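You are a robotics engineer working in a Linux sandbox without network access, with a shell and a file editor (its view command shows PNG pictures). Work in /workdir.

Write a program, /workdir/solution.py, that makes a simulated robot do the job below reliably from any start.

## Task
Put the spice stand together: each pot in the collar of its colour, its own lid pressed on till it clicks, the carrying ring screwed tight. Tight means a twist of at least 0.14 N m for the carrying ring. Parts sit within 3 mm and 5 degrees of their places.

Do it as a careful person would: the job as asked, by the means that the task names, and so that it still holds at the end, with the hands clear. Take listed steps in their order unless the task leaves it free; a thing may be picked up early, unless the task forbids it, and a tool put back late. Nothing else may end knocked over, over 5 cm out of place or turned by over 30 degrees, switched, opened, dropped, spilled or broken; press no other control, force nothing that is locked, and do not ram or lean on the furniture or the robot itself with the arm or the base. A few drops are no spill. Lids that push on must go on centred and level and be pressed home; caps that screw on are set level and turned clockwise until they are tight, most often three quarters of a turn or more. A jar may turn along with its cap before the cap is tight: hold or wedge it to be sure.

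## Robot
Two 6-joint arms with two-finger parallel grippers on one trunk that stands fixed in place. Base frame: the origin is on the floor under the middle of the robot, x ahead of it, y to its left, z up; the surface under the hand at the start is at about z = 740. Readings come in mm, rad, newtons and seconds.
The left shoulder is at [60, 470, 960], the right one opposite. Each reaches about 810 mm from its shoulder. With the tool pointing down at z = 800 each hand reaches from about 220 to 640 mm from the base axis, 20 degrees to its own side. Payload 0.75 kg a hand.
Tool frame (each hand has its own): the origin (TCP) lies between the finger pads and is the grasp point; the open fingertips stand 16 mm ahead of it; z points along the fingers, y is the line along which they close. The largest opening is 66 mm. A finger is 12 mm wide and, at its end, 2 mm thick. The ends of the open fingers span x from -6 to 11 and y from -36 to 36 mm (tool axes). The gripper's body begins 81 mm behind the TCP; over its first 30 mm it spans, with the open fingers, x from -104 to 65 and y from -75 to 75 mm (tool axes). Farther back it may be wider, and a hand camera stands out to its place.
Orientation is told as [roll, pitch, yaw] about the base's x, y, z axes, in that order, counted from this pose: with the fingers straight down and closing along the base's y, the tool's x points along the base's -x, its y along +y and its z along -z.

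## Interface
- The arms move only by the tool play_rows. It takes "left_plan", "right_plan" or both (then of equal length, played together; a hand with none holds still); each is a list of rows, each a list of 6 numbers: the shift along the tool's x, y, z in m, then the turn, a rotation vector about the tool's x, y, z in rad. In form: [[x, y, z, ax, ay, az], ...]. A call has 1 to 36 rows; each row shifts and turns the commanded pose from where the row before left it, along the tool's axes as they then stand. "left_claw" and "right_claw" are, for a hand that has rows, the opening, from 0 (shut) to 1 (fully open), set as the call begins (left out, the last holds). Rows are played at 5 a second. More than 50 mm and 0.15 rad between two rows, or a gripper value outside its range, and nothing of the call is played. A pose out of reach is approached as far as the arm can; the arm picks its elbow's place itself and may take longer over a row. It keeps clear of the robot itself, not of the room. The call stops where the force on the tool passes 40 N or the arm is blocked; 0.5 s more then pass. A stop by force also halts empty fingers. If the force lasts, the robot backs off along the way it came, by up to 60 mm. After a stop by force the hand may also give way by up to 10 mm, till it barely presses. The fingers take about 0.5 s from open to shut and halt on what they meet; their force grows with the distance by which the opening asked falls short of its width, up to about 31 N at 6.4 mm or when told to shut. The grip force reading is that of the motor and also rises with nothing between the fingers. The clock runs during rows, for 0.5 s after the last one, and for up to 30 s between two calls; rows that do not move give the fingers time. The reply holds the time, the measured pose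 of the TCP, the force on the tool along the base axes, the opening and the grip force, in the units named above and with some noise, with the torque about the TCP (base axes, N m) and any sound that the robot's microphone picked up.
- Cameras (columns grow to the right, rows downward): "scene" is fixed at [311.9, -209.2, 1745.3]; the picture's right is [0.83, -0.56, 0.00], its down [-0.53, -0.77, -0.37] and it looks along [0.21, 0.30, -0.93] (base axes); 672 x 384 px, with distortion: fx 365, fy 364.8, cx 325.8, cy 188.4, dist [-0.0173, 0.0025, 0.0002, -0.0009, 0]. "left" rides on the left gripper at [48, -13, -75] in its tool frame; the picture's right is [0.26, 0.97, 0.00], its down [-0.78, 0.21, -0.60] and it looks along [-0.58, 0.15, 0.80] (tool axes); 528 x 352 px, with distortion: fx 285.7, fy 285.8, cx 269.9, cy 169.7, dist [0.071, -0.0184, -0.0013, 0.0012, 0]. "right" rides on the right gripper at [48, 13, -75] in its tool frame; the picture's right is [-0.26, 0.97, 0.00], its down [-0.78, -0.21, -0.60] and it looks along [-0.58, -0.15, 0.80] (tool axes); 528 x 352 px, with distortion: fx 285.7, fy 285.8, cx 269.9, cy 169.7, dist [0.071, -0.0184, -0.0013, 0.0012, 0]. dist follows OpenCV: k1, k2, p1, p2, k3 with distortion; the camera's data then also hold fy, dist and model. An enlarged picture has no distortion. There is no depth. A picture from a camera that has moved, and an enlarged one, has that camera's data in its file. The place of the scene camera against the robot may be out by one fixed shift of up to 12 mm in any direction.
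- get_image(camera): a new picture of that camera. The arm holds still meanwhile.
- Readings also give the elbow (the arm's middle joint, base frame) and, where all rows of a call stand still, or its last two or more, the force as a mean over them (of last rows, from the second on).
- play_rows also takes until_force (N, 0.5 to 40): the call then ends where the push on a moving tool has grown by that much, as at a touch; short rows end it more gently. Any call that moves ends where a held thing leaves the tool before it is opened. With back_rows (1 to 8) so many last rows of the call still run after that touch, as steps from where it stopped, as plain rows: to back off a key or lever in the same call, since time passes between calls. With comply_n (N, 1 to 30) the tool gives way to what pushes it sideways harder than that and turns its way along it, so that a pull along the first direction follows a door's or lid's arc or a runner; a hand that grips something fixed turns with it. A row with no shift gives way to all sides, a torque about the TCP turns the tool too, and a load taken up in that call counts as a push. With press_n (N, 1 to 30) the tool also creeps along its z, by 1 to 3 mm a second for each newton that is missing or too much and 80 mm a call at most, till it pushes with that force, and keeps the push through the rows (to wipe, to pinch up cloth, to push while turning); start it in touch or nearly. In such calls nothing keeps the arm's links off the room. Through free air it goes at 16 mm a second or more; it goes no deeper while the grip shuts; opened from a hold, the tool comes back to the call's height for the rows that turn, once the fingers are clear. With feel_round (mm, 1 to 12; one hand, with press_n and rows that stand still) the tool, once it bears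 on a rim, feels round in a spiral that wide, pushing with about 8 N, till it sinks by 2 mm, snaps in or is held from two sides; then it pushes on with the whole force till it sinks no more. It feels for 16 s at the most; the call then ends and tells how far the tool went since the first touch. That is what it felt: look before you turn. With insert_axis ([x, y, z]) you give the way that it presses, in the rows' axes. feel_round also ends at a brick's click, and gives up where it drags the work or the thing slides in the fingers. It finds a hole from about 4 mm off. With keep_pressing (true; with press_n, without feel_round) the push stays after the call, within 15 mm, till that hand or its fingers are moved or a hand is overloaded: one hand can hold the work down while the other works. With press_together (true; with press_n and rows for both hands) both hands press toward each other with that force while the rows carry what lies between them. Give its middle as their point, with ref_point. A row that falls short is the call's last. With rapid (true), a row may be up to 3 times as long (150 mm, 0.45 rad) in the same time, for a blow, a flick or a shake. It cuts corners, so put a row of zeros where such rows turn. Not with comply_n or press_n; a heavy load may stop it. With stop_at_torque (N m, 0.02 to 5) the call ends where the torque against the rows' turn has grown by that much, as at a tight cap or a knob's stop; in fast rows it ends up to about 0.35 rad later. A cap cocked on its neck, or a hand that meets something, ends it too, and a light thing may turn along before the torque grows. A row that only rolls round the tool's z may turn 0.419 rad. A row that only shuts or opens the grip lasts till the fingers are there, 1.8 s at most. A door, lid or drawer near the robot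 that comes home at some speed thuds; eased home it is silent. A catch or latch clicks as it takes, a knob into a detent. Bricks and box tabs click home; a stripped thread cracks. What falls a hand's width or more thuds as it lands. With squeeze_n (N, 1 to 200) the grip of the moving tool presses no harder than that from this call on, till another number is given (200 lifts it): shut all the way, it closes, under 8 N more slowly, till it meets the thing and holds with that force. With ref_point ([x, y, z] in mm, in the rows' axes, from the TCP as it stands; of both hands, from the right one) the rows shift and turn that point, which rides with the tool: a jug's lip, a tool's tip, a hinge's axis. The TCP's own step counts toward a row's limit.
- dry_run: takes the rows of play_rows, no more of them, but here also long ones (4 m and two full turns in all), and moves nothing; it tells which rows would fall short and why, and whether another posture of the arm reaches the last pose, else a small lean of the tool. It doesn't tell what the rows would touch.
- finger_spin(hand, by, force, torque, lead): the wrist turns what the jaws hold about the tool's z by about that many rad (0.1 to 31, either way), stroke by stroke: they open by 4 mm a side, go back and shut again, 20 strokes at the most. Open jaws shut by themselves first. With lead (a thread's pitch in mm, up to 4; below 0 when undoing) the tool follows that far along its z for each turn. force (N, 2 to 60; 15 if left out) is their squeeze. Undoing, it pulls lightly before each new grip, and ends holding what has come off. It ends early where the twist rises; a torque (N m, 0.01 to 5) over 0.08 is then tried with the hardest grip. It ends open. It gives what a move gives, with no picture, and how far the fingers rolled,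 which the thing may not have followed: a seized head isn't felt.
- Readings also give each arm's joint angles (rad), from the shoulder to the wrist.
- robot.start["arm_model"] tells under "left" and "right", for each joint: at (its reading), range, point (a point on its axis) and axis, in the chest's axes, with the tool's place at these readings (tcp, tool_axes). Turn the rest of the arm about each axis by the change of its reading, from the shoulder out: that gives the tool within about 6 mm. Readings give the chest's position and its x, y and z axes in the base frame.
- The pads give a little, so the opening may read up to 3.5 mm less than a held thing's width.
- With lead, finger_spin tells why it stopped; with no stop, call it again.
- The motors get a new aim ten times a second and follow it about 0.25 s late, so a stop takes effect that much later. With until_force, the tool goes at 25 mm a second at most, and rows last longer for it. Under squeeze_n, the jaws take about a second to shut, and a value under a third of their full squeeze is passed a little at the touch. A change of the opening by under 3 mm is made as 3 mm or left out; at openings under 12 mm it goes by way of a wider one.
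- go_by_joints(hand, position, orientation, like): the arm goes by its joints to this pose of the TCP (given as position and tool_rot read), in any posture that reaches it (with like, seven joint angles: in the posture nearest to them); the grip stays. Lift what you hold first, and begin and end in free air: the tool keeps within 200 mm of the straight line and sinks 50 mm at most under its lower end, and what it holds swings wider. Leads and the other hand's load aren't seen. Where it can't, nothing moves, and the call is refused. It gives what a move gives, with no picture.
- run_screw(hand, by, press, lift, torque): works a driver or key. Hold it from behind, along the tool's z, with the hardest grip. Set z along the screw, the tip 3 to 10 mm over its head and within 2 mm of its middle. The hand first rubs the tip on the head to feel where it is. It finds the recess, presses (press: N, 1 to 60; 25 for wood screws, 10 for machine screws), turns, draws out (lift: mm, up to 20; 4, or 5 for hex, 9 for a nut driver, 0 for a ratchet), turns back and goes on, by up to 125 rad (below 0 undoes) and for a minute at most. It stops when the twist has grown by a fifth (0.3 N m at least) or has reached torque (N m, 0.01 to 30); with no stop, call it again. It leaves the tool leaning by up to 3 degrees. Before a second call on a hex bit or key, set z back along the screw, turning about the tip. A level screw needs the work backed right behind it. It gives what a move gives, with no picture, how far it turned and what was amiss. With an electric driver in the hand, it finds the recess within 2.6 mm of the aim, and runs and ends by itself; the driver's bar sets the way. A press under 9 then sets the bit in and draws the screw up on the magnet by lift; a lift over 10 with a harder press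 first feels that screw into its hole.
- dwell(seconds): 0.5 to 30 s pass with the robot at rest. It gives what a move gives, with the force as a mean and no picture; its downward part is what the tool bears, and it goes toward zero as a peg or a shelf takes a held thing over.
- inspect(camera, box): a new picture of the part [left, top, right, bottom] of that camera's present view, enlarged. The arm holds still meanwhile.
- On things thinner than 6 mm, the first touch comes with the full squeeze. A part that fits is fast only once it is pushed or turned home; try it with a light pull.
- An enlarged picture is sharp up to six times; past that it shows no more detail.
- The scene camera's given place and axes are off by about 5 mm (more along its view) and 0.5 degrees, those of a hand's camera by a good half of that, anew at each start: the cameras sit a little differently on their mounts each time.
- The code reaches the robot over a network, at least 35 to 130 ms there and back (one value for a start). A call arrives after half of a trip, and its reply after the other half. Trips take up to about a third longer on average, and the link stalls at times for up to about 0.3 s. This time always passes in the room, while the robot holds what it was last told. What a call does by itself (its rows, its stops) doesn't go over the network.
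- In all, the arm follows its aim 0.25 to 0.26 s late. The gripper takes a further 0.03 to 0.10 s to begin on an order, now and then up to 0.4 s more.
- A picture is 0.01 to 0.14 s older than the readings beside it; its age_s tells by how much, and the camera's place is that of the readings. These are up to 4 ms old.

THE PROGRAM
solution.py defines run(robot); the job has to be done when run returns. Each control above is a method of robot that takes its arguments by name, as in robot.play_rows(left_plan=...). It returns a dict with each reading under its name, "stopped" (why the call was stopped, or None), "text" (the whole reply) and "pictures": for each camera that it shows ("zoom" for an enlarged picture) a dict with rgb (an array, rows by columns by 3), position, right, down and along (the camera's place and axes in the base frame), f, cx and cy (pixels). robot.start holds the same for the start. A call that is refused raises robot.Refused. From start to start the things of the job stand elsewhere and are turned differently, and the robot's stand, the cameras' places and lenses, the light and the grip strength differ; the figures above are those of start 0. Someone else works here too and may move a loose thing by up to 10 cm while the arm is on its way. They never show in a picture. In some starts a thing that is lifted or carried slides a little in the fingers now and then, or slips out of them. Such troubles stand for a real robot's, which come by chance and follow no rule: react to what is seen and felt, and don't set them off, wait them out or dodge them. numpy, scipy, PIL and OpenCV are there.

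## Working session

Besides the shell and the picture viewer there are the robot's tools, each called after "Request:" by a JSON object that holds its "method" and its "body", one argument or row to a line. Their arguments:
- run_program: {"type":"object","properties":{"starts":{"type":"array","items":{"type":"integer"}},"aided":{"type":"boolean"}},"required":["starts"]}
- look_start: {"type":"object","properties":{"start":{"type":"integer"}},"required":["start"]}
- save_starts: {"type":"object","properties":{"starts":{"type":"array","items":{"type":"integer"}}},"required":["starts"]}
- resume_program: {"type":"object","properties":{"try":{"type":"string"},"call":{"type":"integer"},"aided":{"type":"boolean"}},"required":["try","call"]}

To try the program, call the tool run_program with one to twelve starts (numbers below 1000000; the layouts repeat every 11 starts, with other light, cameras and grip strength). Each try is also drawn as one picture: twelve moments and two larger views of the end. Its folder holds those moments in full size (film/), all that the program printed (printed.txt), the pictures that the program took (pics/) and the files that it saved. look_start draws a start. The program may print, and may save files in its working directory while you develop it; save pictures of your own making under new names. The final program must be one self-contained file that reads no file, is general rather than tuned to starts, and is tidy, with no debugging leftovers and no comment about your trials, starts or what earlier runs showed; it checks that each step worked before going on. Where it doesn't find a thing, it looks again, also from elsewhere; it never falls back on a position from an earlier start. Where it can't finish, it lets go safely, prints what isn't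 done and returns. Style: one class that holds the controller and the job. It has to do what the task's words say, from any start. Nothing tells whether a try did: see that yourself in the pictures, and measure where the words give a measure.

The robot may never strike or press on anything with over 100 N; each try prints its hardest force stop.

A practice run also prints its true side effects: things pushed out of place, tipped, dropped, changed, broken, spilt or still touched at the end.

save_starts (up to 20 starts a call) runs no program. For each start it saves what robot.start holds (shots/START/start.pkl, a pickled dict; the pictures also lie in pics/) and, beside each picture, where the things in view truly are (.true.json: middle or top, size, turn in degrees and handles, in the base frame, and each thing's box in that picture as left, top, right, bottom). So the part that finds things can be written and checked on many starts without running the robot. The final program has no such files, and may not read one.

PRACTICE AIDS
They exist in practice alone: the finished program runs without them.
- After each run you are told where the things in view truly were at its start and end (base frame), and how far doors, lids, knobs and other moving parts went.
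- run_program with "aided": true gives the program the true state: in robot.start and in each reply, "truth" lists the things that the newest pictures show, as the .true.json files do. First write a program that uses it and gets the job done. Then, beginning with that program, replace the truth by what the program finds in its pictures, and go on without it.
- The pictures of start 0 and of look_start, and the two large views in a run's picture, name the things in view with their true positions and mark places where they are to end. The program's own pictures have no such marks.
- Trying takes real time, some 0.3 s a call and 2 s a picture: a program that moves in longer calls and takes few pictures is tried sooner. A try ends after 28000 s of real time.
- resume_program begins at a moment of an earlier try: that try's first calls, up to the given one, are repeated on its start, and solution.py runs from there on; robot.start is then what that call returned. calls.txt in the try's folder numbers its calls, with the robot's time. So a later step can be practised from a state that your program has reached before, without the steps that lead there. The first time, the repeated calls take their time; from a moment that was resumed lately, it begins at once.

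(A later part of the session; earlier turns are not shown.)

```bash
cd /workdir && ls && wc -l src/* dev/*.py && cat src/build.sh && cat src/a_geom.py
```

```text
dev
joints.txt
pics
runs
shots
solution.py
src
start0
tt.py
   172 src/a_geom.py
   283 src/b_vision.py
     6 src/build.sh
   380 src/c_ctrl.py
   248 src/d_plan.py
   140 src/e_seat.py
   252 dev/all0.py
    23 dev/an10.py
    31 dev/an10b.py
    59 dev/base.py
    43 dev/bundle.py
    16 dev/e1.py
    21 dev/e2.py
    12 dev/e3.py
    25 dev/e4.py
    15 dev/e5.py
    20 dev/e6.py
    21 dev/e7.py
    69 dev/fit_fingers.py
    36 dev/fitshape.py
    47 dev/kin.py
  1307 dev/lib.py
    13 dev/mont.py
    20 dev/shapes0.py
    82 dev/vis0.py
    44 dev/vis1.py
    14 dev/x1.py
    32 dev/x2.py
    12 dev/x3.py
    17 dev/x4.py
    11 dev/x5.py
    26 dev/x6.py
    14 dev/x7.py
    84 dev/xbase.py
  3595 total
#!/bin/sh
# usage: src/build.sh [experiment]  -> solution.py
cd /workdir
if [ -n "$1" ]; then cat src/[a-y]_*.py dev/xbase.py dev/$1.py > solution.py; else cat src/[a-z]_*.py > solution.py; fi
cat src/[a-y]_*.py dev/xbase.py > dev/lib.py
python3 -c "import ast;ast.parse(open('solution.py').read())"
"""Puts the spice stand together: pots into their collars, lids pressed on, carrying ring screwed tight.

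Things are found by fitting their outlines to camera pictures. Every fit also feeds a Kalman filter
that learns how far the arms and cameras truly lie from their readings. Lengths are in mm, angles in rad.
"""
from collections import namedtuple
from functools import lru_cache
from itertools import product
from types import SimpleNamespace

import cv2
import numpy as np
from numpy.lib.stride_tricks import sliding_window_view
from numpy.linalg import inv, norm
from scipy.ndimage import gaussian_filter1d

DEG = np.pi / 180
UP = np.array([0.0, 0.0, 1.0])
ORIGIN = np.zeros(3)


# ---------------------------------------------------------------- rigid motions

def unit(v):
    return v / np.maximum(norm(v, axis=-1, keepdims=True), 1e-12)


def wrap(angle):
    return (angle + np.pi) % (2 * np.pi) - np.pi


def shift(x=0.0, y=0.0, z=0.0):
    pose = np.eye(4)
    pose[:3, 3] = x, y, z
    return pose


def turn(x=0.0, y=0.0, z=0.0):
    """The pose that turns by the rotation vector (x, y, z)."""
    pose = np.eye(4)
    pose[:3, :3] = cv2.Rodrigues(np.array([x, y, z], float))[0]
    return pose


def rotation_vector(pose):
    m = pose[:3, :3]
    axis = np.array([m[2, 1] - m[1, 2], m[0, 2] - m[2, 0], m[1, 0] - m[0, 1]]) / 2
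    sine, cosine = norm(axis), (np.trace(m) - 1) / 2
    if cosine < -0.99:
        return cv2.Rodrigues(np.ascontiguousarray(m))[0].ravel()
    return axis * np.arctan2(sine, cosine) / max(sine, 1e-12)


def carry(pose, points):
    """Takes points out of a pose's frame; a stack of poses gives a stack of point lists."""
    return np.asarray(points, float) @ pose[..., :3, :3].swapaxes(-1, -2) + (pose[:, None] if pose.ndim > 2 else pose)[..., :3, 3]


def spins(count):
    """Turns about z that divide the circle evenly."""
    return np.array([turn(z=2 * np.pi * k / count) for k in range(count)])


def nudge(pose, step, pivot=ORIGIN):
    """Shifts a pose by step[:3] and turns it by step[3:] about its own point `pivot`."""
    at = carry(pose, pivot)
    return shift(*(at + step[:3])) @ turn(*step[3:]) @ shift(*-at) @ pose


def difference(goal, pose, pivot=ORIGIN):
    """The step with which nudge() takes `pose` to `goal`."""
    return np.r_[carry(goal, pivot) - carry(pose, pivot), rotation_vector(goal @ inv(pose))]


def tilt_of(pose):
    return np.arccos(np.clip(pose[..., 2, 2], -1, 1))


def levelled(pose, pivot=ORIGIN):
    """The nearest pose whose z axis points straight up."""
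    return nudge(pose, np.r_[ORIGIN, unit(np.cross(pose[:3, 2], UP)) * tilt_of(pose)], pivot)


def heading(vector):
    return np.arctan2(vector[..., 1], vector[..., 0])


# ---------------------------------------------------------------- the arms

HANDS = ("left", "right")
SHOULDER = {"left": np.array([60.0, 470.0, 960.0]), "right": np.array([60.0, -470.0, 960.0])}
JOINT_SIGN = {"left": np.array([-1, 1, 1, -1, 1, -1.0]), "right": np.ones(6)}
UPPER_ARM, FOREARM, WRIST_TO_TCP, ELBOW_CRANK = 305.94, 300.0, 200.0, 0.1974
JOINT_LOW = np.array([-2.6, -1.2, 0.5, -2.3, 0.25, -2.98])
JOINT_HIGH = np.array([2.6, 1.19, 2.7, 2.3, 2.1, 2.98])
JOINT_STIFFNESS = np.array([43, 265, 227, 10, 37, 10.0])
FINGERS_DOWN = np.diag([-1.0, 1.0, -1.0, 1.0])
PLATE_FRONT, PLATE_TOP = 175.0, 835.0
FULL_OPENING, FINGERTIP = 66.0, np.array([2.5, 0.0, 16.0])


def joint_frames(hand, q):
    """The frame after each joint; the last one is the tool's."""
    links = (shift(*SHOULDER[hand]) @ turn(z=q[0]), turn(y=q[1] + ELBOW_CRANK),
             shift(z=UPPER_ARM) @ turn(y=q[2] - ELBOW_CRANK), turn(z=q[3]),
             shift(z=FOREARM) @ turn(y=q[4]), shift(z=WRIST_TO_TCP) @ turn(z=q[5]))
    frames = [links[0]]
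    for link in links[1:]:
        frames.append(frames[-1] @ link)
    return frames


def forward(hand, q):
    return joint_frames(hand, q)[-1]


def jacobian(hand, q, point):
    """How a point that rides on the hand shifts and turns with each joint."""
    frames = joint_frames(hand, q)
    axes = np.array([frame[:3, k] for frame, k in zip(frames, (2, 1, 1, 2, 1, 2))])
    levers = point - np.array([frame[:3, 3] for frame in frames])
    return np.vstack([np.cross(axes, levers).T, axes.T])


def inverse(hand, tool):
    """Joint angles with the elbow up and the wrist bent down, for one pose or a stack; NaN where out of reach."""
    wrist = tool[..., :3, 3] - WRIST_TO_TCP * tool[..., :3, 2] - SHOULDER[hand]
    cosine = (np.square(wrist).sum(axis=-1) - UPPER_ARM ** 2 - FOREARM ** 2) / (2 * UPPER_ARM * FOREARM)
    bend = np.arccos(np.where(np.abs(cosine) <= 1, cosine, np.nan))
    lean = np.arctan2(norm(wrist[..., :2], axis=-1), wrist[..., 2])
    lean = lean - np.arctan2(FOREARM * np.sin(bend), UPPER_ARM + FOREARM * cosine)
    out, c, s = unit(wrist * (1, 1, 0)), np.cos(lean + bend)[..., None], np.sin(lean + bend)[..., None]
    m = np.stack([c * out - s * UP, np.cross(UP, out), s * out + c * UP], axis=-2) @ tool[..., :3, :3]
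    return np.stack([heading(wrist), lean - ELBOW_CRANK, bend + ELBOW_CRANK, heading(m[..., 2]), tilt_of(m),
                     np.arctan2(m[..., 2, 1], -m[..., 2, 0])], axis=-1)


def gaze(hand, point, distance, tilt, swing=0.0, roll=0.0):
    """The tool pose from which the hand's camera sees a point just past the fingertips."""
    facing = turn(z=heading(point - SHOULDER[hand]) + swing) @ turn(y=-tilt) @ FINGERS_DOWN @ turn(z=roll)
    return shift(*point) @ facing @ shift(0.4 * distance - 48, 0, 75 - 0.92 * distance)


def pose_from_reading(position, rpy):
    return shift(*position) @ turn(z=rpy[2]) @ turn(y=rpy[1]) @ turn(x=rpy[0]) @ FINGERS_DOWN


def rpy_of(tool):
    m = tool @ FINGERS_DOWN
    return [float(np.arctan2(m[2, 1], m[2, 2])), float(-np.arcsin(m[2, 0])), float(heading(m[:3, 0]))]


def finger_corners(opening):
    """The corners of both fingers in the tool frame."""
    half = opening / 2
    one = [(x, half + y, z) for z, xs, ys in ((16, (-2.4, 7.3), (0, 2.8)), (-14, (-13, 13.5), (2.9, 16)),
                                              (-58, (-31, 31), (4, 30))) for x in xs for y in ys]
    return [np.array(one) * (1, side, 1) for side in (1, -1)]


@lru_cache
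def hand_points(opening):
    """Points on the outside of a hand in the tool frame; the first eight are the fingertips' corners."""
    tip, middle, root = np.concatenate([corners.reshape(3, 4, 3) for corners in finger_corners(opening)], axis=1)
    fingers = [a + (b - a) * k for a, b in ((tip, middle), (middle, root)) for k in (0, 0.33, 0.67)] + [root]
    rail = product((-25, 25), range(-75, 76, 25), [-81])
    camera = product((42, 66), (-25, 0, 25), [-70])
    housing = product((-104, -65), (-45, -15, 15, 45), (-81, -135))
    wrist = product((-40, 40), (-45, 45), (-135, -175, -215))
    return np.vstack(fingers + [list(rail), list(camera), list(housing), list(wrist)])
```

```bash
cd /workdir && cat src/b_vision.py
```

```text
# ---------------------------------------------------------------- outlines of the parts

def lathe(profile, smooth=(), bands=(), at=(0, 0)):
    """A turned part from its (radius, height) profile; `smooth` lists the corners that show no edge."""
    segments = list(zip(profile[:-1], profile[1:]))
    rims = [corner for i, corner in enumerate(profile) if corner[0] > 0 and i not in smooth] + list(bands)
    return SimpleNamespace(faces=[(at, a, b) for a, b in segments], circles=[(at, r, z) for r, z in rims],
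                           walls=[(at, a, b) for a, b in segments if b[1] > a[1]], lines=[], torus=None)


def circle(radius, z, count=12, at=(0, 0)):
    angles = np.arange(count) * 2 * np.pi / count
    return np.column_stack([at[0] + radius * np.cos(angles), at[1] + radius * np.sin(angles), np.full(count, z)])


def part(name, pieces, height, hull, **more):
    fields = {key: sum((getattr(piece, key) for piece in pieces), []) for key in ("faces", "circles", "walls", "lines")}
    middle = np.array([0, 0, height / 2])
    return SimpleNamespace(**{"torus": None, **fields, **more}, name=name, height=height, middle=middle, hull=hull,
                           size=norm(hull - middle, axis=1).max())


def loaded(stand, parts):
    """The stand's shape with turned parts on it; `parts` holds their shapes and places."""
    pieces = [stand]
    for shape, (x, y, z) in parts:
        faces, walls = ([((x, y), (r1, z1 + z), (r2, z2 + z)) for _, (r1, z1), (r2, z2) in segments]
                        for segments in (shape.faces, shape.walls))
        pieces.append(SimpleNamespace(faces=faces, walls=walls, lines=[],
                                      circles=[((x, y), r, height + z) for _, r, height in shape.circles]))
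    return part(stand.name, pieces, stand.height, stand.hull)


COLOURS = ("red", "green", "blue", "white")
COLLARS = [56 * np.array([np.cos(a), np.sin(a)]) for a in np.array([135, 45, -45, -135]) * DEG]
COLLAR_FLOOR, COLLAR_TOP, BOSS_TOP, LID_SEAT = 8.0, 19.8, 22.0, 32.0
POT = part("pot", [lathe([(0, 0), (24, 0), (24, 37.8), (22, 37.8), (22, 3), (0, 3)], (4,),
                         [(24.05, 14.6), (24.05, 32.8)])],
           38, np.vstack([circle(24, 0), circle(24, 38)]), paint=circle(24.2, 25, 36))
LID = part("lid", [lathe([(0, 0), (19, 0), (21.5, 6), (24.5, 6), (24.5, 7.9), (21.85, 7.9), (4.5, 13), (7.4, 17.2),
                          (7.4, 25.7), (4, 29), (0, 29)], (2, 6, 7))],
           29, np.vstack([circle(19, 0), circle(24.5, 7), circle(4.5, 29, 6)]), paint=circle(16, 11, 36))
RING = part("ring", [lathe([(0, 0.01), (4, 0), (12.9, 0), (12.9, 4.1), (7.7, 10.2), (4.5, 21.5), (4.5, 52.4), (8, 57.3),
                            (4.7, 62)], (5, 8))],
            98, np.vstack([circle(13, 0), circle(13, 4)] + [carry(shift(z=78.4) @ turn(x=90 * DEG), circle(19.5, side))
                                                            for side in (4, -4)]), torus=(78.4, 15.9, 3.55))
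STAND = part("stand", [lathe([(0, 2.2), (90.6, 2.2), (91, 7.9), (0, 7.9)]),
                       lathe([(15.7, 7.9), (13.1, 13), (13.1, 21.8), (2.8, 21.8), (2.8, 32), (0, 32)], (1,))]
             + [lathe([(27.6, 7.9), (27.6, COLLAR_TOP), (25.55, COLLAR_TOP), (25.55, 7.95), (0, 7.95)], at=at)
                for at in COLLARS],
             32, np.vstack([circle(91, 0, 24), circle(84, COLLAR_TOP, 24), [(0, 0, 32)]]))


def finger_shape(opening):
    """The three edges of each finger that the hand's own camera sees against the room."""
    y = opening / 2 - 0.1
    edges = (((-1.4, y, 16), (6.3, y, 16)), ((-2.9, y + 0.15, 14.5), (-13, y + 2.95, -14)),
             ((7.5, y + 3.2, 15), (11.3, y + 11.5, -4)))
    lines = [np.array(edge) * (1, side, 1) for edge in edges for side in (1, -1)]
    return SimpleNamespace(faces=[], circles=[], walls=[], lines=lines, torus=None, middle=ORIGIN)


def loop_core(shape, count):
    """Points along the middle of the ring's loop, and the loop's direction at each."""
    z, radius, _ = shape.torus
    out = carry(turn(x=90 * DEG), circle(1, 0, count))
    return z * UP + radius * out, np.cross(out, (0, 1, 0))


def self_hidden(shape, points, eye):
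    """Which points of a shape its own faces hide from the eye (all in the shape's frame)."""
    if not shape.faces:
        return np.zeros(len(points), bool)
    cx, cy, r1, z1, r2, z2 = np.array([(*at, *a, *b) for at, a, b in shape.faces], float).T[:, :, None]
    dx, dy, dz = unit(eye - points).T
    x, y, z = points[:, 0] - cx, points[:, 1] - cy, points[:, 2]
    with np.errstate(all="ignore"):
        t = (z1 - z) / dz
        radius = np.hypot(x + t * dx, y + t * dy)
        hit = (z1 == z2) & (t > 0.5) & (radius > np.minimum(r1, r2)) & (radius < np.maximum(r1, r2))
        slope = (r2 - r1) / (z2 - z1)
        radius = r1 + slope * (z - z1)
        a, b = dx * dx + dy * dy - (slope * dz) ** 2, x * dx + y * dy - radius * slope * dz
        root = np.sqrt(b * b - a * (x * x + y * y - radius * radius))
        for t in ((root - b) / a, (-root - b) / a):
            hit |= (t > 0.5) & (z + t * dz > np.minimum(z1, z2)) & (z + t * dz < np.maximum(z1, z2))
    if shape.torus:
        beads, rays = loop_core(shape, 36)[0][:, None] - points, unit(eye - points)
        ahead = (beads * rays).sum(axis=2)
        hit = np.vstack([hit, (ahead > 0) & (norm(beads - ahead[..., None] * rays, axis=2) < 0.9 * shape.torus[2])])
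    return hit.any(axis=0)


def outline(shape, eye, gap):
    """Points about `gap` apart on the edges and silhouettes that show from the eye, and their tangents."""
    points, tangents, lines = [], [], list(shape.lines)
    for at, radius, z in shape.circles:
        count = max(8, int(2 * np.pi * radius / gap))
        points.append(circle(radius, z, count, at))
        tangents.append(np.cross(UP, circle(1, 0, count)))
    for at, (r1, z1), (r2, z2) in shape.walls:
        cosine = (r1 + (r2 - r1) / (z2 - z1) * (eye[2] - z1)) / max(norm(eye[:2] - at), 1e-6)
        for side in (1, -1) if abs(cosine) < 1 else ():
            out = turn(z=heading(eye[:2] - at) + side * np.arccos(cosine))[:3, 0]
            lines.append(((*at, z1) + (r1 + 0.05) * out, (*at, z2) + (r2 + 0.05) * out))
    for a, b in lines:
        count = max(2, int(norm(b - a) / gap))
        points.append(a + (np.arange(count)[:, None] + 0.5) / count * (b - a))
        tangents.append(np.tile(unit(b - a), (count, 1)))
    if shape.torus:
        core, along = loop_core(shape, int(2 * np.pi * shape.torus[1] / gap))
        points += [core + side * shape.torus[2] * unit(np.cross(along, eye - core)) for side in (1, -1)]
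        tangents += [along, along]
    points, tangents = np.vstack(points), np.vstack(tangents)
    shown = ~self_hidden(shape, points, eye)
    return points[shown], tangents[shown]


# ---------------------------------------------------------------- fitting outlines to pictures
# `seen` is always a shape's pose in the frame of the view's camera.

DIRECTIONS = 12


def make_view(camera, picture):
    """A picture with its camera's told pose; `covers` will hold what stands in front of the thing sought."""
    rgb = picture["rgb"]
    f, cx, cy = picture["f"], picture["cx"], picture["cy"]
    u, _, v = np.linalg.svd(np.column_stack([picture["right"], picture["down"], picture["along"]]))
    told = shift(*picture["position"])
    told[:3, :3] = u @ v
    tones = np.log(cv2.GaussianBlur(rgb.astype(np.float32), (0, 0), 0.6) + 30)
    return SimpleNamespace(camera=camera, told=told, f=f, centre=np.array([cx, cy]), rgb=rgb, tones=tones,
                           size=np.array(rgb.shape[1::-1]), covers=[], maps={})


def project(view, points):
    return view.f * points[..., :2] / np.maximum(points[..., 2:], 1.0) + view.centre


def sample(image, pixels):
    x, y = (np.atleast_2d(pixels[..., k]).astype(np.float32) for k in (0, 1))
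    return cv2.remap(image, x, y, cv2.INTER_LINEAR, borderMode=cv2.BORDER_REPLICATE)


def in_plain_sight(view, points):
    """Which points (camera frame) lie inside the picture and behind none of the view's covers."""
    pixels = project(view, points)
    clear = (pixels > 4).all(axis=1) & (pixels < view.size - 5).all(axis=1) & (points[:, 2] > 10)
    for corners, distance in view.covers:
        hull = cv2.convexHull(project(view, corners).astype(np.float32))[:, 0]
        sides = unit(np.roll(hull, -1, axis=0) - hull)
        depth = (pixels[:, None, 1] - hull[:, 1]) * sides[:, 0] - (pixels[:, None, 0] - hull[:, 0]) * sides[:, 1]
        clear &= (depth.min(axis=1) < -1.5 * view.f / norm(corners.mean(axis=0))) | (norm(points, axis=1) < distance)
    return clear


def visible_outline(view, shape, seen, gap):
    points, tangents = outline(shape, inv(seen)[:3, 3], gap)
    clear = in_plain_sight(view, carry(seen, points))
    return points[clear], tangents[clear]


def edges_in_picture(view, seen, points, tangents):
    """Pixels of outline points and the unit normals of the outline there."""
    pixels = project(view, carry(seen, points))
    along = unit(project(view, carry(seen, points + 0.1 * tangents)) - pixels)
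    return pixels, np.column_stack([-along[:, 1], along[:, 0]])


def direction_bins(normals):
    return np.rint(np.arctan2(normals[:, 1], normals[:, 0]) / np.pi * DIRECTIONS).astype(int) % DIRECTIONS


def edge_maps(view, scale):
    """For each edge direction a map, from 0 to 1, of where the rescaled picture has such an edge."""
    if scale not in view.maps:
        tones = cv2.resize(view.tones, None, fx=scale, fy=scale,
                           interpolation=cv2.INTER_AREA if scale < 1 else cv2.INTER_LINEAR)
        gx, gy = (cv2.Sobel(tones, cv2.CV_32F, dx, 1 - dx, scale=1 / 8) for dx in (1, 0))
        xx, xy, yy = (gx * gx).sum(axis=2), (gx * gy).sum(axis=2), (gy * gy).sum(axis=2)
        energy, maps = xx + yy, []
        for angle in np.arange(DIRECTIONS) * np.pi / DIRECTIONS:
            c, s = float(np.cos(angle)), float(np.sin(angle))
            agreement = (c * c * xx + 2 * c * s * xy + s * s * yy) / (energy + 1e-9)
            maps.append(cv2.GaussianBlur(agreement ** 4 * energy / (energy + 0.05 ** 2), (0, 0), 0.7))
        view.maps[scale] = np.array(maps)
    return view.maps[scale]


def slide(view, shape, guesses, reach, grain):
    """Slides each guess up to `reach` mm across the picture in steps of `grain` mm; best matches first."""
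    scale = round(max(carry(guesses[0], shape.middle)[2], 50) / view.f / grain, 2)
    span = int(reach / grain)
    maps, pad = edge_maps(view, scale), 2 * span + 1
    windows = sliding_window_view(np.pad(maps, ((0, 0), (pad, pad), (pad, pad))), (pad, pad), (1, 2))
    matches, eye = [], None
    for seen in guesses:
        if eye is None or norm(unit(inv(seen)[:3, 3]) - eye) > 0.12:
            eye = unit(inv(seen)[:3, 3])
            points, tangents = visible_outline(view, shape, seen, shape.size / 11)
        if len(points) < 20:
            continue
        pixels, normals = edges_in_picture(view, seen, points, tangents)
        x, y = np.rint(((pixels + 0.5) * scale - 0.5).clip(0, np.array(maps.shape[:0:-1]))).astype(int).T + pad - span
        scores = windows[direction_bins(normals), y, x].mean(axis=0)
        row, column = np.unravel_index(scores.argmax(), scores.shape)
        middle = carry(seen, shape.middle)
        pixel = project(view, middle) + np.array([column - span, row - span]) / scale
        ray = unit(np.r_[(pixel - view.centre) / view.f, 1])
        matches.append((scores.max(), turn(*np.cross(unit(middle), ray)) @ seen))
    return [seen for _, seen in sorted(matches, key=lambda match: -match[0])]


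def nearest_edges(view, pixels, normals, width):
    """Distance along each normal to the likeliest edge within about `width` pixels, and its strength."""
    steps = np.arange(-2.5 * width - 2, 2.5 * width + 2.01, 0.5)
    grid = pixels[:, None] + steps[None, :, None] * normals[:, None]
    along = normals[:, None, ::-1] * (1, -1)
    profile = sum(sample(view.tones, grid + k * along) for k in (-1.5, 0, 1.5)) / 3
    slope = 2 * norm(gaussian_filter1d(profile, 1.2, axis=1, order=1), axis=2)
    peaks = np.zeros(slope.shape, bool)
    peaks[:, 1:-1] = (slope[:, 1:-1] >= slope[:, :-2]) & (slope[:, 1:-1] > slope[:, 2:])
    best = (peaks * slope / (slope + 0.08) * np.exp(-steps ** 2 / (2 * width ** 2))).argmax(axis=1)
    best, rows = best.clip(1, len(steps) - 2), np.arange(len(pixels))
    before, at, after = (slope[rows, best + k] for k in (-1, 0, 1))
    distance = steps[best] + 0.25 * np.clip((before - after) / np.minimum(before - 2 * at + after, -1e-9), -1, 1)
    return distance, peaks[rows, best] * at ** 2 / (at ** 2 + 0.06 ** 2)


def refine(view, shape, seen, turn_doubt=0.1, widths=(3, 2, 2, 1.5, 1, 1, 1), gap=2.0):
    """Pulls the outline onto the picture's edges. The score is the share of it that lies on an edge."""
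    start, prior = seen, np.diag([1e-3] * 3 + [turn_doubt ** -2] * 3)
    for index, width in enumerate(widths):
        if index % 3 == 0:
            points, tangents = visible_outline(view, shape, seen, gap)
        if len(points) < 25:
            return SimpleNamespace(seen=seen, score=0.0)
        pixels, normals = edges_in_picture(view, seen, points, tangents)
        distance, strength = nearest_edges(view, pixels, normals, width)
        placed = carry(seen, points)
        slopes = np.column_stack([normals, -(normals * placed[:, :2]).sum(axis=1) / placed[:, 2]]) * view.f / placed[:, 2:]
        slopes = np.hstack([slopes, np.cross(placed - carry(seen, shape.middle), slopes)])
        step, pull = np.zeros(6), prior @ difference(start, seen, shape.middle)
        for _ in range(4):
            weights = strength / (1 + ((distance - slopes @ step) / (0.5 * width)) ** 2)
            information = slopes.T @ (slopes * weights[:, None])
            step = np.linalg.solve(information + prior, slopes.T @ (weights * distance) + pull)
        seen = nudge(seen, step, shape.middle)
    score = float(np.mean(strength * np.exp(-(distance - slopes @ step) ** 2 / 2)))
    return SimpleNamespace(seen=seen, score=score, information=information / 6)


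def search(view, shape, guesses, reach, depth, grain=1.0):
    """Fits from each guess, tried `reach` mm across and `depth` mm along the line of sight; best first."""
    fits = []
    for seen in guesses:
        ray = unit(carry(seen, shape.middle))
        stride = max(2.0, grain * norm(carry(seen, shape.middle)) / shape.size)
        steps = np.arange(-round(depth / stride), round(depth / stride) + 1) * stride
        slid = slide(view, shape, [shift(*ray * step) @ seen for step in steps], reach, grain)
        fits += [refine(view, shape, seen, gap=shape.size / 20) for seen in slid[:2]]
    return sorted(fits, key=lambda fit: -fit.score)


def tipped(shape, seen, angle):
    """The pose, and the pose tipped by an angle in eight directions across its own axis."""
    axes = carry(seen, circle(angle, 0, 8)) - seen[:3, 3] if angle else []
    return [seen] + [nudge(seen, np.r_[ORIGIN, axis], shape.middle) for axis in axes]


def fit_fingers(view, seen, opening):
    """Finds the hand's own fingers, which tell where the camera truly sits on the hand."""
    shape, maps = finger_shape(opening), edge_maps(view, 0.5)
    points, tangents = visible_outline(view, shape, seen, 1.5)
    bins = direction_bins(edges_in_picture(view, seen, points, tangents)[1])
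    moves = np.array(list(product(np.arange(-10, 10.1, 0.5), np.arange(-10, 10.1, 0.5), np.arange(-21, 21.1, 1.5))))
    pixels = np.rint(project(view, carry(seen, points) + moves[:, None]) * 0.5).astype(int)
    x, y = pixels.clip(0, np.array(maps.shape[:0:-1]) - 1).transpose(2, 0, 1)
    best = moves[maps[bins, y, x].mean(axis=1).argmax()]
    return refine(view, shape, shift(*best) @ seen, 0.002, (4, 3, 3, 2, 2, 1.5, 1.5), 1.0)
```

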